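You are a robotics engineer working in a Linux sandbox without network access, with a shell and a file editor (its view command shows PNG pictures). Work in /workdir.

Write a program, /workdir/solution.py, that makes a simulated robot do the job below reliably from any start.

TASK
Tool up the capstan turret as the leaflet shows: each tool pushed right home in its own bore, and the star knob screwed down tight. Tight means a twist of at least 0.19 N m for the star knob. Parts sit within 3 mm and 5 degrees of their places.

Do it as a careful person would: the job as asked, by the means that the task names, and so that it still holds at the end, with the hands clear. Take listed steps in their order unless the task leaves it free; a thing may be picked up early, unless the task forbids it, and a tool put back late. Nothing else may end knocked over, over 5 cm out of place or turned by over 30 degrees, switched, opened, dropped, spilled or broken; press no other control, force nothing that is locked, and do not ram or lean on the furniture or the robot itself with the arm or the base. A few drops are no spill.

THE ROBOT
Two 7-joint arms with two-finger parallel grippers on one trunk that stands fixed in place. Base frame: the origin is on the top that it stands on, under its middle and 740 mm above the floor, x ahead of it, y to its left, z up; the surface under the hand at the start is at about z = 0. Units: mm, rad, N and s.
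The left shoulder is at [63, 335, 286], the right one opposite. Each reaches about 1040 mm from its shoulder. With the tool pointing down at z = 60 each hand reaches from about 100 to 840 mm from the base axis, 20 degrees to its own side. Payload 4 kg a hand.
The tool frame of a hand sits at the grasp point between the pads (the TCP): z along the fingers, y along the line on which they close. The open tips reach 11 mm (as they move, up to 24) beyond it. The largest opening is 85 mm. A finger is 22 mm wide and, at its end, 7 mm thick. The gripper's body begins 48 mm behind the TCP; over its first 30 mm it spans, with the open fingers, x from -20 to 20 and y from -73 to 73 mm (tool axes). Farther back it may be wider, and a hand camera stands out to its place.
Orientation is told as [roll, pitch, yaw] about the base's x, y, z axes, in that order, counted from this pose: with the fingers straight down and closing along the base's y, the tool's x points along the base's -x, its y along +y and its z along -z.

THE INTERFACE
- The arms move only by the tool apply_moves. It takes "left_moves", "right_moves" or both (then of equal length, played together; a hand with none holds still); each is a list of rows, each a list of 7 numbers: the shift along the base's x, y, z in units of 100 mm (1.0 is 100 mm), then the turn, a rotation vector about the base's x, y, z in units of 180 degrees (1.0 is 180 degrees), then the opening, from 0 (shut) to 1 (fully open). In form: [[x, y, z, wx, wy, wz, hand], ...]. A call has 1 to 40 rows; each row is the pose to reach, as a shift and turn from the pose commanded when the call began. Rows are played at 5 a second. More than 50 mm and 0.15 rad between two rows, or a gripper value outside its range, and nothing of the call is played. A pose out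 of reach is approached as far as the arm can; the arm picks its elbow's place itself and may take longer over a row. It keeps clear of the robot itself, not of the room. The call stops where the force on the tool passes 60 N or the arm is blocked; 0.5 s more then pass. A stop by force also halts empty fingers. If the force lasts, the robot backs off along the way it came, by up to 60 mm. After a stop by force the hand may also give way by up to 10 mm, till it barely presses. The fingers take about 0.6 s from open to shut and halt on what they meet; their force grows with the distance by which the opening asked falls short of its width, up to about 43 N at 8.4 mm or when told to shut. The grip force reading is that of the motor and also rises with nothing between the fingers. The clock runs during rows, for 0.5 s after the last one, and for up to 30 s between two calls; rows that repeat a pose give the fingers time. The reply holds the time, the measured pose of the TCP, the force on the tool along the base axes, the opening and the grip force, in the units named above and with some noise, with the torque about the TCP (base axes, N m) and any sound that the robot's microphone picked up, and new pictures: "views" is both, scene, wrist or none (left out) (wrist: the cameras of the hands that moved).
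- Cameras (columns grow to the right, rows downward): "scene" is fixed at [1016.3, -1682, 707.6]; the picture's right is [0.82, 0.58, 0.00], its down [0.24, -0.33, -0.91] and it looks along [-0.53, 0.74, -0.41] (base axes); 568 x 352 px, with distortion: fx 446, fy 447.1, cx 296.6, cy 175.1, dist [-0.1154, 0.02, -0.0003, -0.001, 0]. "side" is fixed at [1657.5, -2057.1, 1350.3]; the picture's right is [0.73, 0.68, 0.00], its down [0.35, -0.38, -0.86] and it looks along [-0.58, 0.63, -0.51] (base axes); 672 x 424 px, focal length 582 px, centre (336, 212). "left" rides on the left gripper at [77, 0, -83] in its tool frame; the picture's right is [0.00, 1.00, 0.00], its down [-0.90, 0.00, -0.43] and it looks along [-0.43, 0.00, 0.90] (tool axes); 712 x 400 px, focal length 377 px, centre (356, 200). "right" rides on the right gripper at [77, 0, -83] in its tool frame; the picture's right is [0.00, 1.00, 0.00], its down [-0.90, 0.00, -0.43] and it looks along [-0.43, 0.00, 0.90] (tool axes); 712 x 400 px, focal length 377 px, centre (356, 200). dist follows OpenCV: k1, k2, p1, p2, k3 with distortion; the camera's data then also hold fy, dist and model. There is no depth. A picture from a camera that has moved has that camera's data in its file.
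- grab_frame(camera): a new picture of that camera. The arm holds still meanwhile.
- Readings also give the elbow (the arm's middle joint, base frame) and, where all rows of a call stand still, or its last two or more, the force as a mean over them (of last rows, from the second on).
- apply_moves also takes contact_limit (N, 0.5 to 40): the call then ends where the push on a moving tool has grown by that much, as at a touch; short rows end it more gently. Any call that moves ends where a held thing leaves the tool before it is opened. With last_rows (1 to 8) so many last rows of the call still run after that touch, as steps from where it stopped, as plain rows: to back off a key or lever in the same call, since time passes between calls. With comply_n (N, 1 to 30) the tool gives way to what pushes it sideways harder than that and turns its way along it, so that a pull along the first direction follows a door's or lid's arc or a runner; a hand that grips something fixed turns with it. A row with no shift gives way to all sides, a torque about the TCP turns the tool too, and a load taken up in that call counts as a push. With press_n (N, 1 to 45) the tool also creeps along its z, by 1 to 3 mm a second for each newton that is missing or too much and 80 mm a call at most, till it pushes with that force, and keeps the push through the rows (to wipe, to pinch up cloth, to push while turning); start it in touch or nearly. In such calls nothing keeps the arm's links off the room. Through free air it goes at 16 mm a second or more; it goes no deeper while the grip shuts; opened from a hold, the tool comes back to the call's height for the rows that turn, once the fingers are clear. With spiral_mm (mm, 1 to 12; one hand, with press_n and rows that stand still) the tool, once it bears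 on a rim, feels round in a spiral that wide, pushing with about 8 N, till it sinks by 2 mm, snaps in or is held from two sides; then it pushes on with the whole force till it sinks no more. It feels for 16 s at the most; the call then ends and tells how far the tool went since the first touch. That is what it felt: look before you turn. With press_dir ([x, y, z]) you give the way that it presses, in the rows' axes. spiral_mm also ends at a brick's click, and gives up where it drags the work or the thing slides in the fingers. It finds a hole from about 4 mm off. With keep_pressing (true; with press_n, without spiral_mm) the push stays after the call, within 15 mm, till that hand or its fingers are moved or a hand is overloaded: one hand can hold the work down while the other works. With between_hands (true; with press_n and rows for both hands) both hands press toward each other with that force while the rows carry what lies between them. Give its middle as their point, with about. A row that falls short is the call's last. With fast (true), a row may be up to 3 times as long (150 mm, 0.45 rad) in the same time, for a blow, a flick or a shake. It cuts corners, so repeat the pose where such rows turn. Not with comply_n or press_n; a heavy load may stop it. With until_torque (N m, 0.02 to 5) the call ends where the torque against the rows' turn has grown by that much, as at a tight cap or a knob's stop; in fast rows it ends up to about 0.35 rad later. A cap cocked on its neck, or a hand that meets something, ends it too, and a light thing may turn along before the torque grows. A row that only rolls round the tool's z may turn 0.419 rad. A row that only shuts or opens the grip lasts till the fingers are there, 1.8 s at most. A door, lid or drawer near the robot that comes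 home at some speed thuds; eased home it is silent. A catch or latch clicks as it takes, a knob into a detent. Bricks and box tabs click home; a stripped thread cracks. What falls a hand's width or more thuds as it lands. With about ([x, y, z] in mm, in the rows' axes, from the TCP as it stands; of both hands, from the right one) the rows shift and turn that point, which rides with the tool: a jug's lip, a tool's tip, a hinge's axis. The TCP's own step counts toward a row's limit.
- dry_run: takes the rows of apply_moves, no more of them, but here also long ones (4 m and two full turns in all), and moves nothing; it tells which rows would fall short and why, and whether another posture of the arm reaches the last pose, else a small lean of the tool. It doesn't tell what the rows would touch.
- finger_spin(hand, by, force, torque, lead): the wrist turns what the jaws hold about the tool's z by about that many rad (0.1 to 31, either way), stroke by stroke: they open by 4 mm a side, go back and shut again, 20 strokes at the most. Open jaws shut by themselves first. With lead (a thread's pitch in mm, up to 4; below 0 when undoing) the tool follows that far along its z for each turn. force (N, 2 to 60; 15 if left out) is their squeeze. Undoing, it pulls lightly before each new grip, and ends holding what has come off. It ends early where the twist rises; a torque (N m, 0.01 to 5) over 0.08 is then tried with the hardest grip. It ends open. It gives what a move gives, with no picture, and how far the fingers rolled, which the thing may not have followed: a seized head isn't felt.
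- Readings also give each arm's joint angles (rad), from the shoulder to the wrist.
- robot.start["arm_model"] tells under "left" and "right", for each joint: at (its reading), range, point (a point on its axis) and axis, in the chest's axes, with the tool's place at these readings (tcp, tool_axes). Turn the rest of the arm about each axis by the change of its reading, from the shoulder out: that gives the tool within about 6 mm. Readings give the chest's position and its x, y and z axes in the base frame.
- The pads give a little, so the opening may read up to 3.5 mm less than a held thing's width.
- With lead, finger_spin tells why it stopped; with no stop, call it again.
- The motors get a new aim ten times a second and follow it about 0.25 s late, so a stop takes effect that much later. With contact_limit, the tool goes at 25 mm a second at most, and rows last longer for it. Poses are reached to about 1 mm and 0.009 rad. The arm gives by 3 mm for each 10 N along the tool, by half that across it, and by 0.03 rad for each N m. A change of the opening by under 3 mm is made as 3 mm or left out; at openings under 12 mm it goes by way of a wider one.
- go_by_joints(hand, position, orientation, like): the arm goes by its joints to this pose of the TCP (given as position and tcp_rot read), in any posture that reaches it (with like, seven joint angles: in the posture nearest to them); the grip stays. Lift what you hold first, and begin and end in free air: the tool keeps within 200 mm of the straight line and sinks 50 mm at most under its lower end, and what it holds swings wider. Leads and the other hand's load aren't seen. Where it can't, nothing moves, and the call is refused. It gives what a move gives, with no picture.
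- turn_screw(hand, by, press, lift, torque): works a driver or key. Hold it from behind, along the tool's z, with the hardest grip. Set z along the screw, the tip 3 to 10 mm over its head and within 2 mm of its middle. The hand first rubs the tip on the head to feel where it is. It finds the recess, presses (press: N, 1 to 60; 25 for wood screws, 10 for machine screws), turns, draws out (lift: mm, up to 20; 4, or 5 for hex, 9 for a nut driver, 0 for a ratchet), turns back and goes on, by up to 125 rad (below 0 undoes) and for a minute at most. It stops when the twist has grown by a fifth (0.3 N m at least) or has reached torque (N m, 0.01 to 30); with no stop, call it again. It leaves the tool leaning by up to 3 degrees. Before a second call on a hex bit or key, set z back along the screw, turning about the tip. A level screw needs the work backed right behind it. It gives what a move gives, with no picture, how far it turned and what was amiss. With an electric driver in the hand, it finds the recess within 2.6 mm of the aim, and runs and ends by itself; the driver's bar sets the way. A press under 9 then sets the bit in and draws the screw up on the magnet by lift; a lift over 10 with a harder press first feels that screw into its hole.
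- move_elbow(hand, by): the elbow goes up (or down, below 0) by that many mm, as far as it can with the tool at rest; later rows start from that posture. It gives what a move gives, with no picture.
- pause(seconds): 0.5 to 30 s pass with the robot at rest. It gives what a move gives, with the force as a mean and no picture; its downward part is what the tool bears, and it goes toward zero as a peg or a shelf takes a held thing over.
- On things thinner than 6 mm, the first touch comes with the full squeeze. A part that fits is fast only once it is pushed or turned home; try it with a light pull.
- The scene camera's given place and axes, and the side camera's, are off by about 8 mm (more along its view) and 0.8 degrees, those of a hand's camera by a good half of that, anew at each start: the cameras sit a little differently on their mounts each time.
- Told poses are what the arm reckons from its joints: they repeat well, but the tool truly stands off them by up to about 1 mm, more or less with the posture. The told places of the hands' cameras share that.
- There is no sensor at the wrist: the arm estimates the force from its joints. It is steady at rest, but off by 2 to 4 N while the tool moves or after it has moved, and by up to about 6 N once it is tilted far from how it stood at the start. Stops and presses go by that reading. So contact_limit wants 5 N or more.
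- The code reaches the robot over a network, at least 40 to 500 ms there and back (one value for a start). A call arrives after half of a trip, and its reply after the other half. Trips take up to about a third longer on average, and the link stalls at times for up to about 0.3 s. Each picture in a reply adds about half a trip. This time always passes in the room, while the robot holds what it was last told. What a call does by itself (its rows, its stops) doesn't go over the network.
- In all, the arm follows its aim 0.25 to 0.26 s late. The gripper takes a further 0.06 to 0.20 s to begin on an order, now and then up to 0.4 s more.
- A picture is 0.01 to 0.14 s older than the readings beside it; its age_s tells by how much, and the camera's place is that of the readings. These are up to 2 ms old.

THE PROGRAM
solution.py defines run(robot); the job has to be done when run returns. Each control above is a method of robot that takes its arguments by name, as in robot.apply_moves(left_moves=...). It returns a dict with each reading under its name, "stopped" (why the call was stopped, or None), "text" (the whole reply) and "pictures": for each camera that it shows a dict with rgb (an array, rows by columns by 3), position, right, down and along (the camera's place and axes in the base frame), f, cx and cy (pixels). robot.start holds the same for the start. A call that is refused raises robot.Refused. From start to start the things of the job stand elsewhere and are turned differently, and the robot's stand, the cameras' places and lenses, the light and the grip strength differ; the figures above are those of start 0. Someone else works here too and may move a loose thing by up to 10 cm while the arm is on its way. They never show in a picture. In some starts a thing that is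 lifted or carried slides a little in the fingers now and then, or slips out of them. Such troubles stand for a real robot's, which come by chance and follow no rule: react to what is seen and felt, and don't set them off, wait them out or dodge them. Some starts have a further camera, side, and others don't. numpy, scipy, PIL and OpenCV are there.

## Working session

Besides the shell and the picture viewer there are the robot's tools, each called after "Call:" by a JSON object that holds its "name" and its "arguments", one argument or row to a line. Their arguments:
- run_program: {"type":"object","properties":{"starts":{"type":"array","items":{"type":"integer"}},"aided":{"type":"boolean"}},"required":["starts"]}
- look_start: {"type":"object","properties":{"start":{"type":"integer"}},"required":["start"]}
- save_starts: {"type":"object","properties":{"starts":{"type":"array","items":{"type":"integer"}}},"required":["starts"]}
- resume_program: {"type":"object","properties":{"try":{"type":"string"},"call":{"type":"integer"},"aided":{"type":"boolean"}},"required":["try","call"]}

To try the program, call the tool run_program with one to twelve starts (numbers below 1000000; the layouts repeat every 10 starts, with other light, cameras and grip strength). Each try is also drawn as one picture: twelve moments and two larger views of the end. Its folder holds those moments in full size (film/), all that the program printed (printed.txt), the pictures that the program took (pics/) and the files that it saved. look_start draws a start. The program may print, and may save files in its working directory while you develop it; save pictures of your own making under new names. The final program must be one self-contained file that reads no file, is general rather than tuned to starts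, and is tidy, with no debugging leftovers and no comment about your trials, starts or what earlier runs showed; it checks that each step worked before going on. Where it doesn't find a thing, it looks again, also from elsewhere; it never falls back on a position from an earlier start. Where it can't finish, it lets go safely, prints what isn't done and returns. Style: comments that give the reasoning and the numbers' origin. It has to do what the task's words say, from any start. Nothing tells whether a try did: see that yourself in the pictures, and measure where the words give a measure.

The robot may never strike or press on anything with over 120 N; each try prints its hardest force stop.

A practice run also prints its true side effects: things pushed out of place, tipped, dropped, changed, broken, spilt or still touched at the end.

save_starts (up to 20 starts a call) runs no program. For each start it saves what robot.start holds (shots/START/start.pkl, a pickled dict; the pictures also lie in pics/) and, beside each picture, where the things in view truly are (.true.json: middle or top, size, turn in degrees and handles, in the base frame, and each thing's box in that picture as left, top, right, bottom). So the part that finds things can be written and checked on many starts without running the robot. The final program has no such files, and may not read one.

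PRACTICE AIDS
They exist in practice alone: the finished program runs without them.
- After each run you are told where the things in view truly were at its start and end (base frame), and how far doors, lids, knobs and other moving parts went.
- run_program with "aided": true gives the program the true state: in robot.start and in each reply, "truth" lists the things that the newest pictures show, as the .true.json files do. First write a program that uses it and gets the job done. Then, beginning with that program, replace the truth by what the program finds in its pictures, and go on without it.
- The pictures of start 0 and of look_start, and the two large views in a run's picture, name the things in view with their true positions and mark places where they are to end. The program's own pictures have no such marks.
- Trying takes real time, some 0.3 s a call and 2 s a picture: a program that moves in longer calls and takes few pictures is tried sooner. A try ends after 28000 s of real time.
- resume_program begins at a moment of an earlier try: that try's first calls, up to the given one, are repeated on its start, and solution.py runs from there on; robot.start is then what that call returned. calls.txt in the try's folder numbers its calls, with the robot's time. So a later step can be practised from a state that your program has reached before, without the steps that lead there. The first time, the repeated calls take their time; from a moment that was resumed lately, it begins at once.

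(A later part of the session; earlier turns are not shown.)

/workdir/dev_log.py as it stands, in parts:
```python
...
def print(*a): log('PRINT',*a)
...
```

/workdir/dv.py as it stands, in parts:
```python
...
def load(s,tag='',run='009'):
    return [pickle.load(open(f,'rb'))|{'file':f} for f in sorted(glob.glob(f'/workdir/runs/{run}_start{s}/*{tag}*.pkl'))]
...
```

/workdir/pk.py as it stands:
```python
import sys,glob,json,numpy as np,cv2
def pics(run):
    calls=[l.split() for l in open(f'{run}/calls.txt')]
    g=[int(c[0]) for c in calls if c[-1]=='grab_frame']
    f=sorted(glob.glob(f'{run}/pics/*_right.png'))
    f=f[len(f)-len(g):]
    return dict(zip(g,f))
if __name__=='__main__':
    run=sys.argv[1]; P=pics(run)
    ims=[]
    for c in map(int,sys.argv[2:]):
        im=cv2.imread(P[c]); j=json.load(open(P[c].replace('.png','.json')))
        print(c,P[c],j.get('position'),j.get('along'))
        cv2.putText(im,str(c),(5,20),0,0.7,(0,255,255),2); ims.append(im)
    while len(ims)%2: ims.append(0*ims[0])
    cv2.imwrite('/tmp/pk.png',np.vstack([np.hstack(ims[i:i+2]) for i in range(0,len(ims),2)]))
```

Call:
{"name": "run_program", "arguments": {
  "starts": [250,251,252,253,254]
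}}

```text
start 250: the program ran to its end; ended at 1011 s after 384 calls; force stops 0; side effects: none; picture: runs/027_start250/film.png
truly, at the start (base frame, mm): capstan turret middle [222.0, -639.0, 49.0], turned 81.0 degrees; stock stop middle [416.0, -786.0, 13.0], turned -76.0 degrees; countersink middle [345.0, -641.0, 14.0], turned -60.0 degrees; drill chuck middle [57.0, -878.0, 17.0], turned -89.0 degrees; tap holder middle [207.0, -268.0, 27.0], turned -15.0 degrees; knurling head middle [102.0, -1087.0, 19.0], turned -82.0 degrees; die holder middle [389.0, -444.0, 33.0], turned 93.0 degrees; star knob middle [392.0, -335.0, 25.0], turned 120.0 degrees; turret parts board middle [250.0, -979.0, 8.0], turned 83.0 degrees; turret leaflet middle [-66.0, -661.0, 133.0], turned 94.0 degrees; brown postal box left front ear middle [358.0, 70.0, 2.0], turned to 0.0 degrees (shut 90.0, open 0.0); brown postal box inner wall middle [402.0, 170.0, 2.0], turned to 0.0 degrees (shut 90.0, open 0.0); brown postal box wall top middle [380.0, 170.0, 2.0], turned to 0.0 degrees (shut 90.0, open 0.0); brown postal box front wall middle [358.0, 170.0, 2.0], turned to -0.0 degrees (shut 90.0, open 0.0); brown postal box left side middle [267.0, 69.0, 2.0], turned to 0.0 degrees (shut 90.0, open 0.0)
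truly, at the end (base frame, mm): capstan turret middle [222.0, -639.0, 49.0], turned 81.0 degrees; stock stop middle [270.0, -706.0, 63.0], turned -39.0 degrees; countersink middle [208.0, -728.0, 63.0], turned -99.0 degrees; drill chuck middle [155.0, -688.0, 63.0], turned -159.0 degrees; tap holder middle [161.0, -618.0, 63.0], turned 141.0 degrees; knurling head middle [227.0, -605.0, 63.0], turned 81.0 degrees; die holder middle [268.0, -645.0, 64.0], turned 21.0 degrees; star knob middle [218.0, -664.0, 101.0], turned -21.0 degrees; turret leaflet middle [-66.0, -661.0, 133.0], turned 94.0 degrees; vee block middle [360.0, 390.0, 13.0], turned 96.0 degrees; turret parts board middle [281.0, -369.0, 8.0], turned 85.0 degrees; setting block middle [260.0, 400.0, 10.0], turned 85.0 degrees; brown postal box right front ear middle [358.0, 270.0, 2.0], turned to 0.0 degrees (shut 90.0, open 0.0); brown postal box right side middle [267.0, 271.0, 2.0], turned to 0.0 degrees (shut 90.0, open 0.0); brown postal box inner wall middle [402.0, 170.0, 2.0], turned to 0.0 degrees (shut 90.0, open 0.0); slip gauge case middle [160.0, 395.0, 11.0], turned 93.0 degrees
truly, parts that move: brown postal box left front ear turns from 90 (shut) to 0 (open) degrees: 0 at the start, 0 to 0 on the way, 0 at the end; brown postal box inner wall turns from 90 (shut) to 0 (open) degrees: 0 at the start, 0 to 0 on the way, 0 at the end; brown postal box wall top turns from 90 (shut) to 0 (open) degrees: 0 at the start, 0 to 0 on the way, 0 at the end; brown postal box front wall turns from 90 (shut) to 0 (open) degrees: -0 at the start, -0 to -0 on the way, -0 at the end; brown postal box left side turns from 90 (shut) to 0 (open) degrees: 0 at the start, 0 to 0 on the way, 0 at the end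; brown postal box right front ear turns from 90 (shut) to 0 (open) degrees: 0 at the start, 0 to 0 on the way, 0 at the end; brown postal box right side turns from 90 (shut) to 0 (open) degrees: 0 at the start, 0 to 0 on the way, 0 at the end; brown postal box left back ear turns from 90 (shut) to 0 (open) degrees: 0 at the start, 0 to 0 on the way, 0 at the end
all six tools are home and the star knob is tight

start 251: the program ran to its end; ended at 1175 s after 427 calls; force stops 0; side effects: none; picture: runs/027_start251/film.png
truly, at the start (base frame, mm): capstan turret middle [221.0, -685.0, 49.0], turned 97.0 degrees; stock stop middle [155.0, -1068.0, 25.0], turned -137.0 degrees; countersink middle [179.0, -362.0, 26.0], turned 23.0 degrees; drill chuck middle [384.0, -746.0, 17.0], turned -60.0 degrees; tap holder middle [430.0, -307.0, 15.0], turned 131.0 degrees; knurling head middle [363.0, -1003.0, 31.0], turned -134.0 degrees; die holder middle [414.0, -484.0, 33.0], turned 29.0 degrees; star knob middle [320.0, -392.0, 25.0], turned 31.0 degrees; turret leaflet middle [-69.0, -700.0, 133.0], turned 103.0 degrees; turret parts board middle [262.0, -989.0, 8.0], turned 81.0 degrees; brown postal box left front ear middle [358.0, 70.0, 2.0], turned to 0.0 degrees (shut 90.0, open 0.0); brown postal box inner wall middle [402.0, 170.0, 2.0], turned to 0.0 degrees (shut 90.0, open 0.0); brown postal box wall top middle [380.0, 170.0, 2.0], turned to 0.0 degrees (shut 90.0, open 0.0); brown postal box left side middle [267.0, 69.0, 2.0], turned to 0.0 degrees (shut 90.0, open 0.0); brown postal box front wall middle [358.0, 170.0, 2.0], turned to -0.0 degrees (shut 90.0, open 0.0)
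truly, at the end (base frame, mm): capstan turret middle [221.0, -685.0, 49.0], turned 97.0 degrees; stock stop middle [285.0, -737.0, 64.0], turned -23.0 degrees; countersink middle [231.0, -775.0, 63.0], turned -83.0 degrees; drill chuck middle [169.0, -750.0, 63.0], turned -143.0 degrees; tap holder middle [156.0, -681.0, 63.0], turned 157.0 degrees; knurling head middle [217.0, -651.0, 63.0], turned 97.0 degrees; die holder middle [266.0, -678.0, 64.0], turned 37.0 degrees; star knob middle [223.0, -710.0, 101.0], turned -155.0 degrees; vee block middle [360.0, 390.0, 13.0], turned 96.0 degrees; turret parts board middle [262.0, -990.0, 8.0], turned 81.0 degrees; setting block middle [260.0, 400.0, 10.0], turned 85.0 degrees; brown postal box right front ear middle [358.0, 270.0, 2.0], turned to 0.0 degrees (shut 90.0, open 0.0); brown postal box right side middle [267.0, 271.0, 2.0], turned to 0.0 degrees (shut 90.0, open 0.0); brown postal box inner wall middle [402.0, 170.0, 2.0], turned to 0.0 degrees (shut 90.0, open 0.0); slip gauge case middle [160.0, 395.0, 11.0], turned 93.0 degrees; brown postal box wall top middle [380.0, 170.0, 2.0], turned to 0.0 degrees (shut 90.0, open 0.0)
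truly, parts that move: brown postal box left front ear turns from 90 (shut) to 0 (open) degrees: 0 at the start, 0 to 0 on the way, 0 at the end; brown postal box inner wall turns from 90 (shut) to 0 (open) degrees: 0 at the start, 0 to 0 on the way, 0 at the end; brown postal box wall top turns from 90 (shut) to 0 (open) degrees: 0 at the start, 0 to 0 on the way, 0 at the end; brown postal box left side turns from 90 (shut) to 0 (open) degrees: 0 at the start, 0 to 0 on the way, 0 at the end; brown postal box front wall turns from 90 (shut) to 0 (open) degrees: -0 at the start, -0 to -0 on the way, -0 at the end; brown postal box right front ear turns from 90 (shut) to 0 (open) degrees: 0 at the start, 0 to 0 on the way, 0 at the end; brown postal box right side turns from 90 (shut) to 0 (open) degrees: 0 at the start, 0 to 0 on the way, 0 at the end; brown postal box left back ear turns from 90 (shut) to 0 (open) degrees: 0 at the start, 0 to 0 on the way, 0 at the end
trying again: the stock stop did not get to its place (stopped in row 4 (right hand): the held thing left the tool; the commanded pose is now the measured one)
trying again: the tap holder did not get to its place (stopped in row 20 (right hand): the force on the tool changed by as much as was asked; the commanded pose now lies on the row's line, as far along as the tool got)
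all six tools are home and the star knob is tight

start 252: the program ran to its end; ended at 1072 s after 361 calls; force stops 0; side effects: none; picture: runs/027_start252/film.png
truly, at the start (base frame, mm): capstan turret middle [221.0, -658.0, 49.0], turned 97.0 degrees; stock stop middle [157.0, -1085.0, 17.0], turned -104.0 degrees; countersink middle [359.0, -631.0, 14.0], turned 152.0 degrees; drill chuck middle [306.0, -897.0, 29.0], turned 39.0 degrees; tap holder middle [283.0, -429.0, 27.0], turned -11.0 degrees; knurling head middle [387.0, -1016.0, 31.0], turned -36.0 degrees; die holder middle [344.0, -221.0, 21.0], turned 166.0 degrees; star knob middle [427.0, -378.0, 14.0], turned 172.0 degrees; turret parts board middle [273.0, -364.0, 8.0], turned 83.0 degrees; brown postal box left front ear middle [358.0, 70.0, 2.0], turned to 0.0 degrees (shut 90.0, open 0.0); brown postal box inner wall middle [402.0, 170.0, 2.0], turned to 0.0 degrees (shut 90.0, open 0.0); brown postal box wall top middle [380.0, 170.0, 2.0], turned to 0.0 degrees (shut 90.0, open 0.0); brown postal box left side middle [267.0, 69.0, 2.0], turned to 0.0 degrees (shut 90.0, open 0.0); brown postal box front wall middle [358.0, 170.0, 2.0], turned to -0.0 degrees (shut 90.0, open 0.0)
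truly, at the end (base frame, mm): capstan turret middle [221.0, -658.0, 49.0], turned 97.0 degrees; stock stop middle [286.0, -710.0, 64.0], turned -23.0 degrees; countersink middle [231.0, -748.0, 63.0], turned -83.0 degrees; drill chuck middle [169.0, -723.0, 63.0], turned -143.0 degrees; tap holder middle [156.0, -654.0, 63.0], turned 157.0 degrees; knurling head middle [216.0, -624.0, 63.0], turned 97.0 degrees; die holder middle [266.0, -651.0, 64.0], turned 37.0 degrees; star knob middle [223.0, -683.0, 101.0], turned 55.0 degrees; vee block middle [360.0, 390.0, 13.0], turned 96.0 degrees; setting block middle [260.0, 400.0, 10.0], turned 85.0 degrees; turret parts board middle [258.0, -985.0, 8.0], turned 70.0 degrees; brown postal box right front ear middle [358.0, 270.0, 2.0], turned to 0.0 degrees (shut 90.0, open 0.0); brown postal box right side middle [267.0, 271.0, 2.0], turned to 0.0 degrees (shut 90.0, open 0.0); brown postal box inner wall middle [402.0, 170.0, 2.0], turned to 0.0 degrees (shut 90.0, open 0.0); slip gauge case middle [160.0, 395.0, 11.0], turned 93.0 degrees; turret leaflet middle [-81.0, -661.0, 133.0], turned 85.0 degrees
truly, parts that move: brown postal box left front ear turns from 90 (shut) to 0 (open) degrees: 0 at the start, 0 to 0 on the way, 0 at the end; brown postal box inner wall turns from 90 (shut) to 0 (open) degrees: 0 at the start, 0 to 0 on the way, 0 at the end; brown postal box wall top turns from 90 (shut) to 0 (open) degrees: 0 at the start, 0 to 0 on the way, 0 at the end; brown postal box left side turns from 90 (shut) to 0 (open) degrees: 0 at the start, 0 to 0 on the way, 0 at the end; brown postal box front wall turns from 90 (shut) to 0 (open) degrees: -0 at the start, -0 to -0 on the way, -0 at the end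; brown postal box right front ear turns from 90 (shut) to 0 (open) degrees: 0 at the start, 0 to 0 on the way, 0 at the end; brown postal box right side turns from 90 (shut) to 0 (open) degrees: 0 at the start, 0 to 0 on the way, 0 at the end; brown postal box left back ear turns from 90 (shut) to 0 (open) degrees: 0 at the start, 0 to 0 on the way, 0 at the end
all six tools are home and the star knob is tight

start 253: the program ran to its end; ended at 1388 s after 531 calls; force stops 0; side effects: none; picture: runs/027_start253/film.png
truly, at the start (base frame, mm): capstan turret middle [200.0, -330.0, 49.0], turned 91.0 degrees; stock stop middle [286.0, -570.0, 25.0], turned -17.0 degrees; countersink middle [314.0, 126.0, 16.0], turned 62.0 degrees; drill chuck middle [276.0, -696.0, 29.0], turned -52.0 degrees; tap holder middle [45.0, 141.0, 15.0], turned -122.0 degrees; knurling head middle [323.0, -297.0, 19.0], turned -128.0 degrees; die holder middle [386.0, -23.0, 33.0], turned -157.0 degrees; star knob middle [297.0, 4.0, 25.0], turned 26.0 degrees; turret parts board middle [237.0, -8.0, 8.0], turned 93.0 degrees
truly, at the end (base frame, mm): capstan turret middle [239.0, -335.0, 49.0], turned 90.0 degrees; stock stop middle [297.0, -394.0, 64.0], turned -30.0 degrees; countersink middle [239.0, -425.0, 64.0], turned -90.0 degrees; drill chuck middle [181.0, -393.0, 63.0], turned -150.0 degrees; tap holder middle [176.0, -323.0, 63.0], turned 150.0 degrees; knurling head middle [239.0, -300.0, 63.0], turned 90.0 degrees; die holder middle [285.0, -333.0, 64.0], turned 30.0 degrees; star knob middle [239.0, -360.0, 101.0], turned 176.0 degrees; turret parts board middle [217.0, -637.0, 8.0], turned 87.0 degrees; brown postal box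 inner wall middle [352.0, 520.0, 2.0], turned to 0.0 degrees (shut 90.0, open 0.0); brown postal box wall top middle [330.0, 520.0, 2.0], turned to 0.0 degrees (shut 90.0, open 0.0); brown postal box left front ear middle [308.0, 420.0, 2.0], turned to 0.0 degrees (shut 90.0, open 0.0); brown postal box front wall middle [308.0, 520.0, 2.0], turned to -0.0 degrees (shut 90.0, open 0.0); brown postal box right front ear middle [309.0, 620.0, 2.0], turned to 0.0 degrees (shut 90.0, open 0.0); brown postal box left side middle [217.0, 419.0, 2.0], turned to 0.0 degrees (shut 90.0, open 0.0); brown postal box middle [217.0, 520.0, 2.0], turned 90.0 degrees
truly, parts that move: brown postal box left front ear turns from 90 (shut) to 0 (open) degrees: 0 at the start, 0 to 0 on the way, 0 at the end; brown postal box inner wall turns from 90 (shut) to 0 (open) degrees: 0 at the start, 0 to 0 on the way, 0 at the end; brown postal box wall top turns from 90 (shut) to 0 (open) degrees: 0 at the start, 0 to 0 on the way, 0 at the end; brown postal box front wall turns from 90 (shut) to 0 (open) degrees: -0 at the start, -0 to -0 on the way, -0 at the end; brown postal box right front ear turns from 90 (shut) to 0 (open) degrees: 0 at the start, 0 to 0 on the way, 0 at the end; brown postal box left side turns from 90 (shut) to 0 (open) degrees: 0 at the start, 0 to 0 on the way, 0 at the end; brown postal box right side turns from 90 (shut) to 0 (open) degrees: 0 at the start, 0 to 0 on the way, 0 at the end; brown postal box left back ear turns from 90 (shut) to 0 (open) degrees: 0 at the start, 0 to 0 on the way, 0 at the end
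all six tools are home and the star knob is tight

start 254: the program ran to its end; ended at 951 s after 364 calls; force stops 0; side effects: none; picture: runs/027_start254/film.png
truly, at the start (base frame, mm): capstan turret middle [246.0, -636.0, 49.0], turned 86.0 degrees; stock stop middle [114.0, -765.0, 13.0], turned 121.0 degrees; countersink middle [365.0, -664.0, 14.0], turned -77.0 degrees; drill chuck middle [432.0, -842.0, 17.0], turned -95.0 degrees; tap holder middle [120.0, -587.0, 15.0], turned 46.0 degrees; knurling head middle [411.0, -750.0, 19.0], turned -6.0 degrees; die holder middle [236.0, -438.0, 33.0], turned -121.0 degrees; star knob middle [386.0, -297.0, 25.0], turned 97.0 degrees; turret parts board middle [285.0, -970.0, 8.0], turned 100.0 degrees; turret leaflet middle [-72.0, -632.0, 133.0], turned 83.0 degrees; brown postal box left front ear middle [358.0, 70.0, 2.0], turned to 0.0 degrees (shut 90.0, open 0.0); brown postal box left side middle [267.0, 69.0, 2.0], turned to 0.0 degrees (shut 90.0, open 0.0); brown postal box inner wall middle [402.0, 170.0, 2.0], turned to 0.0 degrees (shut 90.0, open 0.0); brown postal box wall top middle [380.0, 170.0, 2.0], turned to 0.0 degrees (shut 90.0, open 0.0)
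truly, at the end (base frame, mm): capstan turret middle [246.0, -636.0, 49.0], turned 86.0 degrees; stock stop middle [301.0, -698.0, 63.0], turned -34.0 degrees; countersink middle [240.0, -726.0, 63.0], turned -94.0 degrees; drill chuck middle [184.0, -691.0, 64.0], turned -154.0 degrees; tap holder middle [183.0, -620.0, 63.0], turned 146.0 degrees; knurling head middle [248.0, -601.0, 63.0], turned 86.0 degrees; die holder middle [292.0, -637.0, 64.0], turned 26.0 degrees; star knob middle [245.0, -661.0, 101.0], turned -46.0 degrees; vee block middle [360.0, 390.0, 13.0], turned 96.0 degrees; turret parts board middle [285.0, -970.0, 8.0], turned 100.0 degrees; turret leaflet middle [-72.0, -632.0, 133.0], turned 83.0 degrees; setting block middle [260.0, 400.0, 10.0], turned 85.0 degrees; brown postal box right front ear middle [358.0, 270.0, 2.0], turned to 0.0 degrees (shut 90.0, open 0.0); brown postal box right side middle [267.0, 271.0, 2.0], turned to 0.0 degrees (shut 90.0, open 0.0); brown postal box inner wall middle [402.0, 170.0, 2.0], turned to 0.0 degrees (shut 90.0, open 0.0); slip gauge case middle [160.0, 395.0, 11.0], turned 93.0 degrees
truly, parts that move: brown postal box left front ear turns from 90 (shut) to 0 (open) degrees: 0 at the start, 0 to 0 on the way, 0 at the end; brown postal box left side turns from 90 (shut) to 0 (open) degrees: 0 at the start, 0 to 0 on the way, 0 at the end; brown postal box inner wall turns from 90 (shut) to 0 (open) degrees: 0 at the start, 0 to 0 on the way, 0 at the end; brown postal box wall top turns from 90 (shut) to 0 (open) degrees: 0 at the start, 0 to 0 on the way, 0 at the end; brown postal box front wall turns from 90 (shut) to 0 (open) degrees: -0 at the start, -0 to -0 on the way, -0 at the end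; brown postal box right front ear turns from 90 (shut) to 0 (open) degrees: 0 at the start, 0 to 0 on the way, 0 at the end; brown postal box right side turns from 90 (shut) to 0 (open) degrees: 0 at the start, 0 to 0 on the way, 0 at the end; brown postal box left back ear turns from 90 (shut) to 0 (open) degrees: 0 at the start, 0 to 0 on the way, 0 at the end
trying again: the fingers did not close on the countersink as they should
all six tools are home and the star knob is tight
```

Call:
{"name": "run_program", "arguments": {
  "starts": [255,256,257,258,259]
}}

```text
start 255: the program ran to its end; ended at 1185 s after 457 calls; force stops 0; side effects: none; picture: runs/028_start255/film.png
truly, at the start (base frame, mm): capstan turret middle [243.0, -639.0, 49.0], turned 94.0 degrees; stock stop middle [316.0, -953.0, 25.0], turned -176.0 degrees; countersink middle [459.0, -347.0, 14.0], turned 122.0 degrees; drill chuck middle [384.0, -852.0, 29.0], turned -105.0 degrees; tap holder middle [141.0, -236.0, 15.0], turned -118.0 degrees; knurling head middle [395.0, -664.0, 19.0], turned -151.0 degrees; die holder middle [123.0, -566.0, 21.0], turned -39.0 degrees; star knob middle [271.0, -275.0, 25.0], turned 47.0 degrees; turret leaflet middle [-47.0, -686.0, 133.0], turned 91.0 degrees; brown postal box left front ear middle [358.0, 70.0, 2.0], turned to 0.0 degrees (shut 90.0, open 0.0); brown postal box left side middle [267.0, 69.0, 2.0], turned to 0.0 degrees (shut 90.0, open 0.0); brown postal box inner wall middle [402.0, 170.0, 2.0], turned to 0.0 degrees (shut 90.0, open 0.0); brown postal box wall top middle [380.0, 170.0, 2.0], turned to 0.0 degrees (shut 90.0, open 0.0); brown postal box front wall middle [358.0, 170.0,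 2.0], turned to -0.0 degrees (shut 90.0, open 0.0); turret parts board middle [291.0, -359.0, 8.0], turned 95.0 degrees; brown postal box left back ear middle [177.0, 70.0, 2.0], turned to 0.0 degrees (shut 90.0, open 0.0)
truly, at the end (base frame, mm): capstan turret middle [243.0, -639.0, 49.0], turned 94.0 degrees; stock stop middle [306.0, -694.0, 63.0], turned -26.0 degrees; countersink middle [249.0, -730.0, 63.0], turned -86.0 degrees; drill chuck middle [189.0, -702.0, 63.0], turned -146.0 degrees; tap holder middle [179.0, -632.0, 63.0], turned 154.0 degrees; knurling head middle [241.0, -605.0, 63.0], turned 94.0 degrees; die holder middle [290.0, -635.0, 64.0], turned 34.0 degrees; star knob middle [245.0, -664.0, 101.0], turned -98.0 degrees; turret leaflet middle [-47.0, -686.0, 133.0], turned 91.0 degrees; vee block middle [360.0, 390.0, 13.0], turned 96.0 degrees; setting block middle [260.0, 400.0, 10.0], turned 85.0 degrees; turret parts board middle [256.0, -951.0, 8.0], turned 87.0 degrees; brown postal box right front ear middle [358.0, 270.0, 2.0], turned to 0.0 degrees (shut 90.0, open 0.0); brown postal box right side middle [267.0, 271.0, 2.0], turned to 0.0 degrees (shut 90.0, open 0.0); brown postal box inner wall middle [402.0, 170.0, 2.0], turned to 0.0 degrees (shut 90.0, open 0.0); slip gauge case middle [160.0, 395.0, 11.0], turned 93.0 degrees
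truly, parts that move: brown postal box left front ear turns from 90 (shut) to 0 (open) degrees: 0 at the start, 0 to 0 on the way, 0 at the end; brown postal box left side turns from 90 (shut) to 0 (open) degrees: 0 at the start, 0 to 0 on the way, 0 at the end; brown postal box inner wall turns from 90 (shut) to 0 (open) degrees: 0 at the start, 0 to 0 on the way, 0 at the end; brown postal box wall top turns from 90 (shut) to 0 (open) degrees: 0 at the start, 0 to 0 on the way, 0 at the end; brown postal box front wall turns from 90 (shut) to 0 (open) degrees: -0 at the start, -0 to -0 on the way, -0 at the end; brown postal box left back ear turns from 90 (shut) to 0 (open) degrees: 0 at the start, 0 to 0 on the way, 0 at the end; brown postal box right front ear turns from 90 (shut) to 0 (open) degrees: 0 at the start, 0 to 0 on the way, 0 at the end; brown postal box right side turns from 90 (shut) to 0 (open) degrees: 0 at the start, 0 to 0 on the way, 0 at the end
all six tools are home and the star knob is tight

start 256: the program ran to its end; ended at 1143 s after 429 calls; force stops 0; side effects: none; picture: runs/028_start256/film.png
truly, at the start (base frame, mm): capstan turret middle [221.0, -654.0, 49.0], turned 85.0 degrees; stock stop middle [387.0, -906.0, 25.0], turned 35.0 degrees; countersink middle [182.0, -429.0, 26.0], turned -172.0 degrees; drill chuck middle [350.0, -761.0, 17.0], turned -83.0 degrees; tap holder middle [206.0, -309.0, 27.0], turned 77.0 degrees; knurling head middle [127.0, -917.0, 31.0], turned -34.0 degrees; die holder middle [355.0, -524.0, 21.0], turned 173.0 degrees; star knob middle [396.0, -398.0, 25.0], turned 55.0 degrees; turret leaflet middle [-90.0, -685.0, 133.0], turned 94.0 degrees; brown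 postal box left front ear middle [358.0, 70.0, 2.0], turned to 0.0 degrees (shut 90.0, open 0.0); brown postal box inner wall middle [402.0, 170.0, 2.0], turned to 0.0 degrees (shut 90.0, open 0.0); brown postal box front wall middle [358.0, 170.0, 2.0], turned to -0.0 degrees (shut 90.0, open 0.0); brown postal box left side middle [267.0, 69.0, 2.0], turned to 0.0 degrees (shut 90.0, open 0.0)
truly, at the end (base frame, mm): capstan turret middle [221.0, -654.0, 49.0], turned 85.0 degrees; stock stop middle [274.0, -717.0, 63.0], turned -35.0 degrees; countersink middle [213.0, -744.0, 63.0], turned -95.0 degrees; drill chuck middle [158.0, -707.0, 63.0], turned -155.0 degrees; tap holder middle [159.0, -637.0, 64.0], turned 145.0 degrees; knurling head middle [224.0, -619.0, 63.0], turned 85.0 degrees; die holder middle [268.0, -656.0, 64.0], turned 25.0 degrees; star knob middle [219.0, -679.0, 101.0], turned -77.0 degrees; turret parts board middle [256.0, -977.0, 8.0], turned 82.0 degrees; vee block middle [360.0, 390.0, 13.0], turned 96.0 degrees; turret leaflet middle [-90.0, -685.0, 133.0], turned 94.0 degrees; setting block middle [260.0, 400.0, 10.0], turned 85.0 degrees; brown postal box right side middle [267.0, 271.0, 2.0], turned to 0.0 degrees (shut 90.0, open 0.0); brown postal box inner wall middle [402.0, 170.0, 2.0], turned to 0.0 degrees (shut 90.0, open 0.0); slip gauge case middle [160.0, 395.0, 11.0], turned 93.0 degrees; brown postal box front wall middle [358.0, 170.0, 2.0], turned to -0.0 degrees (shut 90.0, open 0.0)
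truly, parts that move: brown postal box left front ear turns from 90 (shut) to 0 (open) degrees: 0 at the start, 0 to 0 on the way, 0 at the end; brown postal box inner wall turns from 90 (shut) to 0 (open) degrees: 0 at the start, 0 to 0 on the way, 0 at the end; brown postal box front wall turns from 90 (shut) to 0 (open) degrees: -0 at the start, -0 to -0 on the way, -0 at the end; brown postal box left side turns from 90 (shut) to 0 (open) degrees: 0 at the start, 0 to 0 on the way, 0 at the end; brown postal box right side turns from 90 (shut) to 0 (open) degrees: 0 at the start, 0 to 0 on the way, 0 at the end; brown postal box right front ear turns from 90 (shut) to 0 (open) degrees: 0 at the start, 0 to 0 on the way, 0 at the end; brown postal box left back ear turns from 90 (shut) to 0 (open) degrees: 0 at the start, 0 to 0 on the way, 0 at the end; brown postal box left lid wing turns from 90 (shut) to 0 (open) degrees: 0 at the start, 0 to 0 on the way, 0 at the end
trying again: the die holder did not get to its place (stopped in row 26 (right hand): the held thing left the tool; the commanded pose is now the measured one)
trying again: the stock stop did not get to its place (stopped in row 4 (right hand): the held thing left the tool; the commanded pose is now the measured one)
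all six tools are home and the star knob is tight

start 257: the program ran to its end; ended at 998 s after 396 calls; force stops 0; side effects: none; picture: runs/028_start257/film.png
truly, at the start (base frame, mm): capstan turret middle [225.0, -695.0, 49.0], turned 99.0 degrees; stock stop middle [229.0, -954.0, 25.0], turned -64.0 degrees; countersink middle [237.0, -461.0, 26.0], turned -40.0 degrees; drill chuck middle [334.0, -792.0, 17.0], turned 97.0 degrees; tap holder middle [316.0, -253.0, 16.0], turned 108.0 degrees; knurling head middle [440.0, -880.0, 19.0], turned -56.0 degrees; die holder middle [185.0, -235.0, 21.0], turned 151.0 degrees; star knob middle [445.0, -363.0, 18.0], turned -114.0 degrees; turret leaflet middle [-103.0, -677.0, 133.0], turned 82.0 degrees; turret parts board middle [280.0, -965.0, 8.0], turned 94.0 degrees; brown postal box left front ear middle [358.0, 70.0, 2.0], turned to 0.0 degrees (shut 90.0, open 0.0); brown postal box inner wall middle [402.0, 170.0, 2.0], turned to 0.0 degrees (shut 90.0, open 0.0); brown postal box wall top middle [380.0, 170.0, 2.0], turned to 0.0 degrees (shut 90.0, open 0.0); brown postal box left side middle [267.0, 69.0, 2.0], turned to 0.0 degrees (shut 90.0, open 0.0); brown postal box front wall middle [358.0, 170.0, 2.0], turned to -0.0 degrees (shut 90.0, open 0.0)
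truly, at the end (base frame, mm): capstan turret middle [225.0, -695.0, 49.0], turned 99.0 degrees; stock stop middle [291.0, -745.0, 63.0], turned -22.0 degrees; countersink middle [238.0, -785.0, 63.0], turned -81.0 degrees; drill chuck middle [176.0, -762.0, 63.0], turned -141.0 degrees; tap holder middle [160.0, -693.0, 63.0], turned 159.0 degrees; knurling head middle [220.0, -661.0, 63.0], turned 98.0 degrees; die holder middle [270.0, -687.0, 64.0], turned 39.0 degrees; star knob middle [228.0, -720.0, 101.0], turned 87.0 degrees; vee block middle [360.0, 390.0, 13.0], turned 96.0 degrees; turret parts board middle [292.0, -404.0, 8.0], turned 96.0 degrees; setting block middle [260.0, 400.0, 10.0], turned 85.0 degrees; brown postal box right front ear middle [358.0, 270.0, 2.0], turned to 0.0 degrees (shut 90.0, open 0.0); brown postal box right side middle [267.0, 271.0, 2.0], turned to 0.0 degrees (shut 90.0, open 0.0); turret parts board middle [280.0, -965.0, 8.0], turned 94.0 degrees; brown postal box inner wall middle [402.0, 170.0, 2.0], turned to 0.0 degrees (shut 90.0, open 0.0); slip gauge case middle [160.0, 395.0, 11.0], turned 93.0 degrees
truly, parts that move: brown postal box left front ear turns from 90 (shut) to 0 (open) degrees: 0 at the start, 0 to 0 on the way, 0 at the end; brown postal box inner wall turns from 90 (shut) to 0 (open) degrees: 0 at the start, 0 to 0 on the way, 0 at the end; brown postal box wall top turns from 90 (shut) to 0 (open) degrees: 0 at the start, 0 to 0 on the way, 0 at the end; brown postal box left side turns from 90 (shut) to 0 (open) degrees: 0 at the start, 0 to 0 on the way, 0 at the end; brown postal box front wall turns from 90 (shut) to 0 (open) degrees: -0 at the start, -0 to -0 on the way, -0 at the end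; brown postal box right front ear turns from 90 (shut) to 0 (open) degrees: 0 at the start, 0 to 0 on the way, 0 at the end; brown postal box right side turns from 90 (shut) to 0 (open) degrees: 0 at the start, 0 to 0 on the way, 0 at the end; brown postal box left back ear turns from 90 (shut) to 0 (open) degrees: 0 at the start, 0 to 0 on the way, 0 at the end
trying again: the die holder did not get to its place (stopped in row 8 (right hand): the held thing left the tool; the commanded pose is now the measured one)
all six tools are home and the star knob is tight

start 258: the program ran to its end; ended at 1371 s after 480 calls; force stops 0; side effects: none; picture: runs/028_start258/film.png
truly, at the start (base frame, mm): capstan turret middle [200.0, -276.0, 49.0], turned 89.0 degrees; stock stop middle [344.0, -442.0, 13.0], turned 172.0 degrees; countersink middle [132.0, -36.0, 26.0], turned -59.0 degrees; drill chuck middle [148.0, -728.0, 29.0], turned 118.0 degrees; tap holder middle [332.0, -100.0, 27.0], turned -143.0 degrees; knurling head middle [245.0, -510.0, 20.0], turned 103.0 degrees; die holder middle [69.0, -138.0, 21.0], turned -163.0 degrees; star knob middle [368.0, 59.0, 14.0], turned -58.0 degrees; turret parts board middle [237.0, -634.0, 8.0], turned 102.0 degrees; turret parts board middle [214.0, -5.0, 8.0], turned 91.0 degrees
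truly, at the end (base frame, mm): capstan turret middle [236.0, -274.0, 49.0], turned 93.0 degrees; stock stop middle [298.0, -330.0, 63.0], turned -27.0 degrees; countersink middle [241.0, -365.0, 63.0], turned -87.0 degrees; drill chuck middle [181.0, -336.0, 63.0], turned -147.0 degrees; tap holder middle [172.0, -266.0, 63.0], turned 153.0 degrees; knurling head middle [234.0, -240.0, 63.0], turned 93.0 degrees; die holder middle [283.0, -270.0, 64.0], turned 33.0 degrees; star knob middle [238.0, -299.0, 101.0], turned 141.0 degrees; turret parts board middle [237.0, -634.0, 8.0], turned 102.0 degrees
truly, parts that move: brown postal box left front ear turns from 90 (shut) to 0 (open) degrees: 0 at the start, 0 to 0 on the way, 0 at the end; brown postal box front wall turns from 90 (shut) to 0 (open) degrees: -0 at the start, -0 to -0 on the way, -0 at the end; brown postal box left side turns from 90 (shut) to 0 (open) degrees: 0 at the start, 0 to 0 on the way, 0 at the end; brown postal box inner wall turns from 90 (shut) to 0 (open) degrees: 0 at the start, 0 to 0 on the way, 0 at the end; brown postal box wall top turns from 90 (shut) to 0 (open) degrees: 0 at the start, 0 to 0 on the way, 0 at the end
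all six tools are home and the star knob is tight

start 259: the program ran to its end; ended at 1422 s after 487 calls; force stops 0; side effects: none; picture: runs/028_start259/film.png
truly, at the start (base frame, mm): capstan turret middle [211.0, -313.0, 49.0], turned 93.0 degrees; stock stop middle [172.0, -609.0, 25.0], turned -170.0 degrees; countersink middle [168.0, -169.0, 14.0], turned -179.0 degrees; drill chuck middle [374.0, -602.0, 29.0], turned -30.0 degrees; tap holder middle [289.0, -141.0, 27.0], turned 29.0 degrees; knurling head middle [70.0, -449.0, 19.0], turned -156.0 degrees; die holder middle [181.0, -71.0, 33.0], turned -152.0 degrees; star knob middle [374.0, 41.0, 18.0], turned 129.0 degrees; turret parts board middle [246.0, -623.0, 8.0], turned 94.0 degrees; turret parts board middle [224.0, -42.0, 8.0], turned 92.0 degrees
truly, at the end (base frame, mm): capstan turret middle [252.0, -321.0, 49.0], turned 93.0 degrees; stock stop middle [314.0, -377.0, 63.0], turned -27.0 degrees; countersink middle [258.0, -411.0, 63.0], turned -87.0 degrees; drill chuck middle [198.0, -383.0, 63.0], turned -147.0 degrees; tap holder middle [188.0, -313.0, 63.0], turned 153.0 degrees; knurling head middle [250.0, -286.0, 63.0], turned 93.0 degrees; die holder middle [298.0, -317.0, 64.0], turned 33.0 degrees; star knob middle [254.0, -346.0, 101.0], turned 22.0 degrees; brown postal box inner wall middle [352.0, 520.0, 2.0], turned to 0.0 degrees (shut 90.0, open 0.0); brown postal box wall top middle [330.0, 520.0, 2.0], turned to 0.0 degrees (shut 90.0, open 0.0); brown postal box left front ear middle [308.0, 420.0, 2.0], turned to 0.0 degrees (shut 90.0, open 0.0); brown postal box front wall middle [308.0, 520.0, 2.0], turned to -0.0 degrees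 (shut 90.0, open 0.0); turret parts board middle [246.0, -623.0, 8.0], turned 94.0 degrees; brown postal box right front ear middle [309.0, 620.0, 2.0], turned to 0.0 degrees (shut 90.0, open 0.0); brown postal box left side middle [217.0, 419.0, 2.0], turned to 0.0 degrees (shut 90.0, open 0.0); brown postal box middle [217.0, 520.0, 2.0], turned 90.0 degrees
truly, parts that move: brown postal box inner wall turns from 90 (shut) to 0 (open) degrees: 0 at the start, 0 to 0 on the way, 0 at the end; brown postal box wall top turns from 90 (shut) to 0 (open) degrees: 0 at the start, 0 to 0 on the way, 0 at the end; brown postal box left front ear turns from 90 (shut) to 0 (open) degrees: 0 at the start, 0 to 0 on the way, 0 at the end; brown postal box front wall turns from 90 (shut) to 0 (open) degrees: -0 at the start, -0 to -0 on the way, -0 at the end; brown postal box right front ear turns from 90 (shut) to 0 (open) degrees: 0 at the start, 0 to 0 on the way, 0 at the end; brown postal box left side turns from 90 (shut) to 0 (open) degrees: 0 at the start, 0 to 0 on the way, 0 at the end; brown postal box right side turns from 90 (shut) to 0 (open) degrees: 0 at the start, 0 to 0 on the way, 0 at the end; brown postal box left back ear turns from 90 (shut) to 0 (open) degrees: 0 at the start, 0 to 0 on the way, 0 at the end
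all six tools are home and the star knob is tight
```

```bash
cd /workdir && python - <<'E'
import json
from pk import pics
run='runs/027_start251'
P=pics(run)
print([(k,*[int(v) for v in json.load(open(P[k].replace('.png','.json')))['position']]) for k in sorted(P) if k>45])
E
```

```text
[(46, 109, -599, 224), (50, 311, -671, 179), (52, 476, -738, 179), (59, 345, -681, 193), (64, 344, -681, 108), (73, 189, -731, 155), (84, 49, -746, 190), (86, 176, -743, 243), (89, 420, -575, 196), (91, 486, -412, 195), (97, 360, -513, 208), (102, 362, -515, 124), (109, 257, -687, 155), (120, 335, -608, 219), (122, 238, -707, 236), (125, 296, -1070, 193), (127, 294, -935, 194), (134, 379, -927, 206), (139, 393, -938, 122), (148, 239, -667, 155), (159, 214, -561, 219), (161, 167, -651, 237), (164, 173, -460, 188), (167, 238, -296, 190), (172, 160, -370, 232), (177, 158, -371, 147), (190, 232, -800, 185), (201, 228, -767, 243), (203, 231, -895, 191), (205, 255, -1067, 176), (207, 66, -1064, 189), (213, 181, -988, 204), (218, 193, -1000, 121), (228, 292, -920, 258), (230, 61, -1020, 257), (232, 197, -1090, 285), (234, 143, -896, 412), (236, 385, -869, 412), (238, 234, -887, 246), (241, 101, -759, 196), (248, 164, -796, 213), (253, 163, -797, 129), (265, 296, -742, 180), (278, 367, -823, 190), (280, 276, -735, 243), (282, 437, -414, 178), (284, 506, -249, 179), (290, 491, -379, 196), (295, 491, -378, 112), (309, 451, -71, 257), (311, 453, -254, 178), (317, 443, -217, 195), (322, 443, -217, 109), (338, 186, -691, 160), (352, 168, -638, 237), (354, 41, -687, 190), (357, 250, -459, 191), (359, 416, -391, 192), (366, 278, -325, 206), (371, 279, -325, 122), (380, 300, -700, 229), (393, 224, -838, 233), (395, 287, -773, 262), (401, 260, -777, 282), (419, 350, -709, 286), (421, 133, -622, 285),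 (423, 243, -701, 236), (425, 342, -797, 218), (427, 340, -828, 354)]
```

```bash
cd /workdir && ls runs/027_start251/film | head -20; python - <<'E'
import cv2,glob,numpy as np
ims=[]
for d in sorted(glob.glob('runs/027_*')+glob.glob('runs/028_*')):
    f=cv2.imread(d+'/film.png'); a,b=f[0:200,0:320],f[400:600,960:1280]
    p=np.hstack([a,b]).copy(); cv2.putText(p,d[-3:],(60,20),0,0.7,(0,255,255),2); ims.append(p)
cv2.imwrite('/tmp/ends.png',np.vstack([np.hstack(ims[i:i+2]) for i in range(0,10,2)]))
E
python pk.py runs/027_start251 290 295 309 317 >/dev/null; awk '$1>293 && $1<312' runs/027_start251/calls.txt | tr '\n' ';'
```

```text
00_0s.png
01_48s.png
02_73s.png
03_111s.png
04_199s.png
05_259s.png
06_372s.png
07_462s.png
08_640s.png
09_884s.png
10_1017s.png
11_1175s.png
294 747.4 s apply_moves;295 747.7 s grab_frame;296 748.6 s dry_run;297 750.6 s apply_moves;298 752.7 s apply_moves;299 754.8 s apply_moves;300 756.5 s apply_moves;301 758.2 s apply_moves;302 760.0 s apply_moves;303 766.5 s apply_moves;304 768.0 s apply_moves;305 770.3 s apply_moves;306 771.9 s apply_moves;307 773.4 s apply_moves;308 775.6 s go_by_joints;309 775.9 s grab_frame;310 781.4 s go_by_joints;311 781.7 s grab_frame;
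```

View /tmp/ends.png

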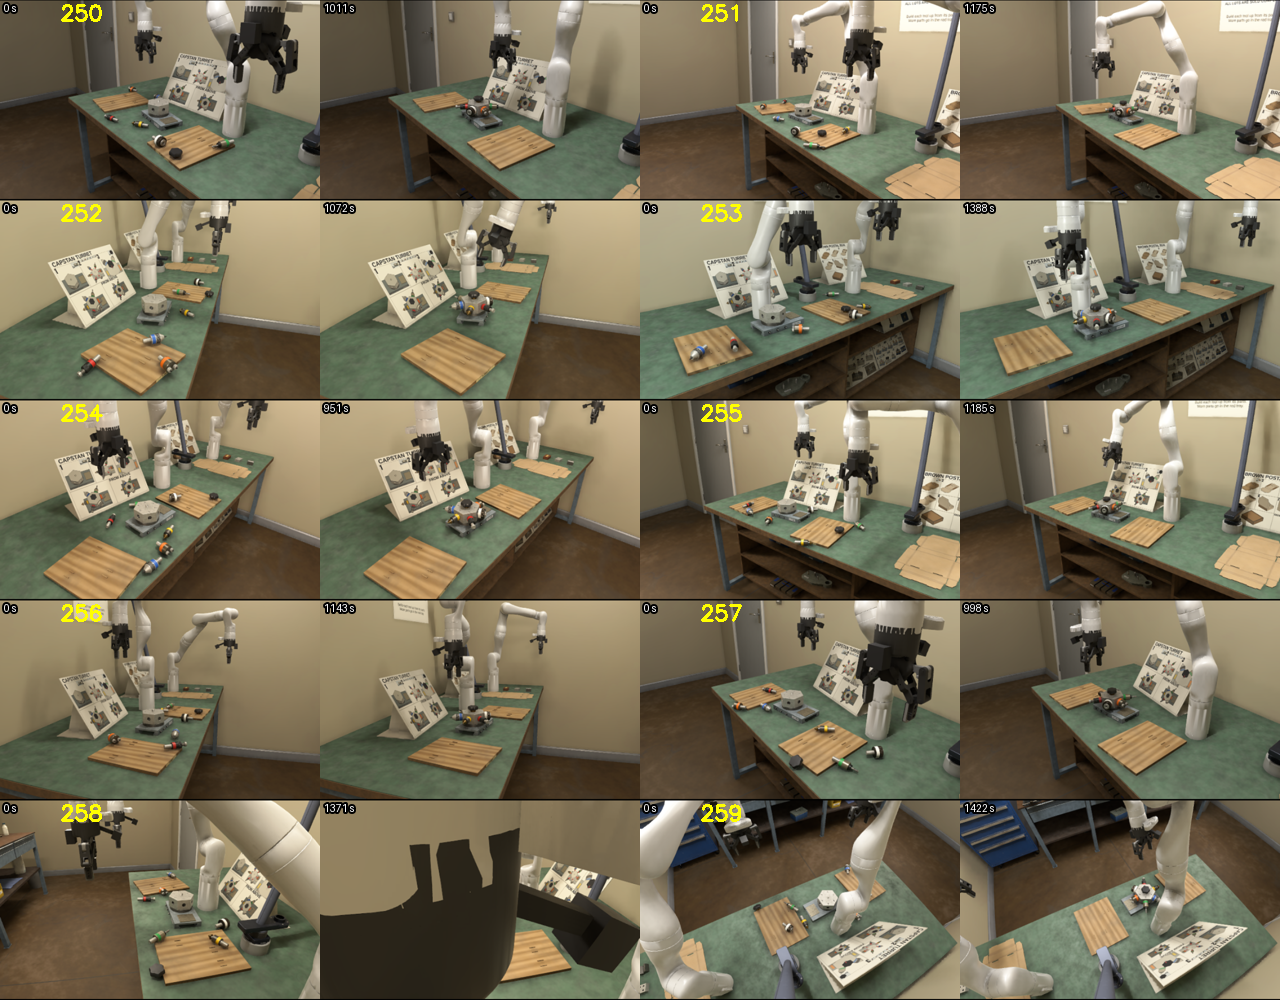

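View /tmp/pk.png

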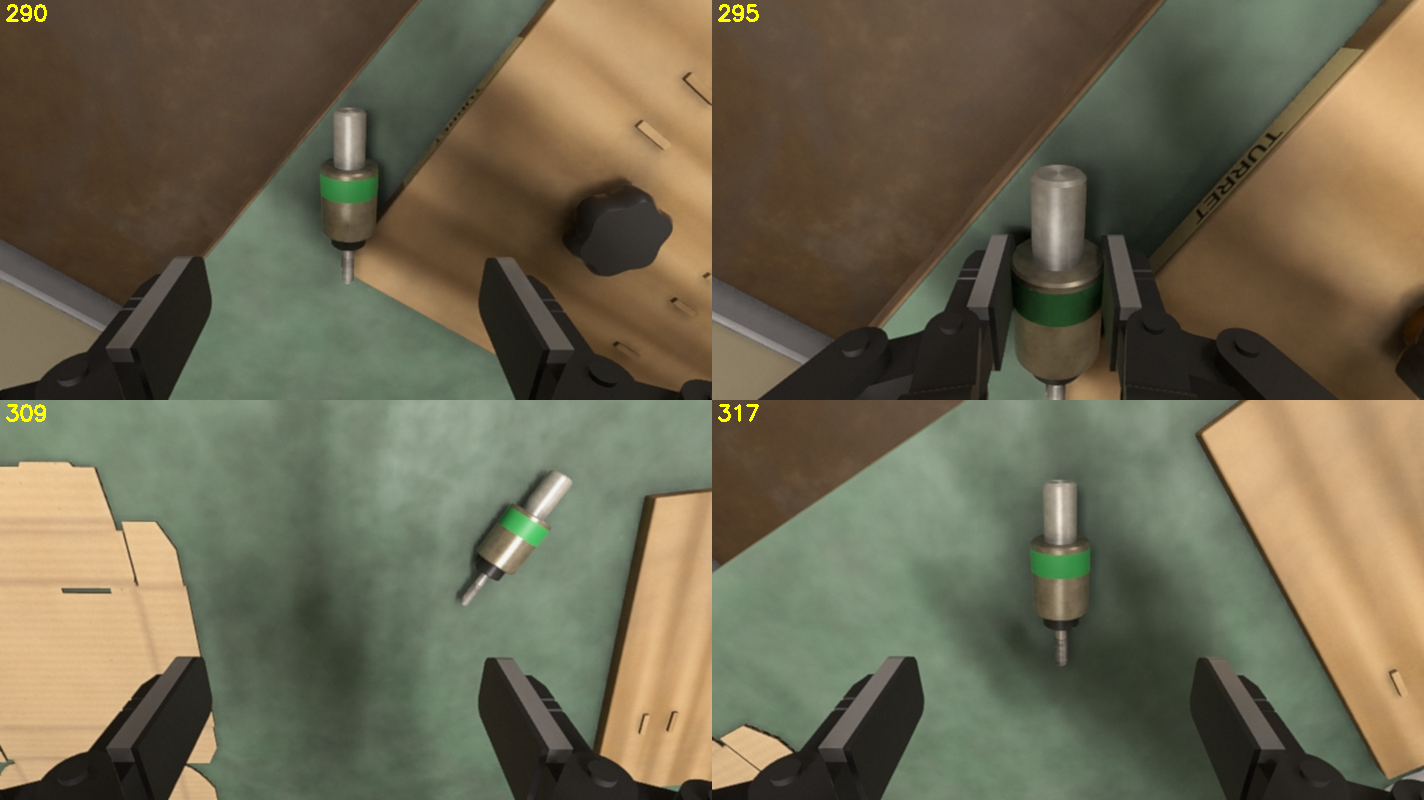

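```bash
cd /workdir && python - <<'E'
import glob,json,pickle,numpy as np
rows=[]
for f in glob.glob('runs/*/pics/000_s*.json')+glob.glob('shots/*/pics/000_s*.json'):
    j=json.load(open(f)) 
    if 'position' in j and 'true' not in f:
        s=int(f.split('/')[1].split('start')[-1]); rows.append((s%10,f.split('_')[-1][:-5],s,tuple(int(v) for v in j['position'])))
for r in sorted(set(rows)):
    if np.linalg.norm(np.array(r[3])-[450,450,400])<900: print(r)
print(len(set(rows)))
for s in range(10):
    st=pickle.load(open(f'shots/{s}/start.pkl','rb')); print(s,st['left_position'],st['right_position'],list(st['pictures']))
E
```

```text
(0, 'scene', 20, (964, 172, 487))
(0, 'scene', 250, (912, 247, 518))
(1, 'scene', 251, (1068, 554, 493))
(2, 'scene', 2, (989, 72, 487))
(2, 'scene', 12, (983, 54, 602))
(2, 'scene', 142, (903, 191, 525))
(2, 'side', 22, (844, -35, 902))
(3, 'scene', 143, (526, 651, 519))
(3, 'side', 13, (-144, 411, 810))
(4, 'scene', 144, (741, 278, 441))
(4, 'side', 14, (701, 139, 817))
(4, 'side', 34, (659, -17, 934))
(4, 'side', 144, (702, -91, 918))
(4, 'side', 254, (866, -50, 764))
(5, 'scene', 5, (1018, 102, 380))
(5, 'scene', 15, (1237, 317, 589))
(5, 'scene', 25, (1087, 392, 706))
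(5, 'scene', 255, (1226, 335, 574))
(5, 'side', 145, (857, -11, 825))
(6, 'side', 256, (447, 162, 874))
(7, 'scene', 17, (877, 160, 335))
(7, 'scene', 147, (1304, 271, 475))
(7, 'scene', 257, (816, 214, 589))
(7, 'side', 7, (853, -114, 855))
(8, 'scene', 18, (575, 487, 412))
(8, 'scene', 148, (484, 524, 376))
(8, 'scene', 258, (438, 507, 481))
(8, 'side', 258, (-143, 99, 885))
(9, 'scene', 29, (-101, -50, 805))
(9, 'scene', 149, (-104, -21, 790))
(9, 'scene', 259, (-96, -33, 799))
(9, 'side', 149, (727, 311, 609))
110
0 [543.0, -21.0, 284.5] [208.8, -781.6, 291.8] ['scene', 'right', 'left', 'side']
1 [454.7, -67.1, 379.3] [373.2, -478.8, 352.9] ['scene', 'right', 'left', 'side']
2 [452.4, -82.4, 296.8] [461.7, -629.4, 275.6] ['scene', 'right', 'left', 'side']
3 [541.4, 44.6, 297.6] [457.0, -383.2, 334.8] ['scene', 'right', 'left', 'side']
4 [458.3, -41.5, 379.4] [70.6, -805.4, 302.5] ['scene', 'right', 'left', 'side']
5 [451.5, -84.6, 249.4] [62.1, -677.6, 310.8] ['scene', 'right', 'left', 'side']
6 [459.1, -23.9, 379.3] [68.3, -805.5, 307.8] ['scene', 'right', 'left', 'side']
7 [454.7, -64.4, 370.9] [67.1, -680.4, 343.1] ['scene', 'right', 'left', 'side']
8 [539.3, -65.2, 290.9] [426.0, -460.0, 340.5] ['scene', 'right', 'left', 'side']
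9 [456.8, -51.8, 379.5] [171.4, -661.7, 341.7] ['scene', 'right', 'left', 'side']
```

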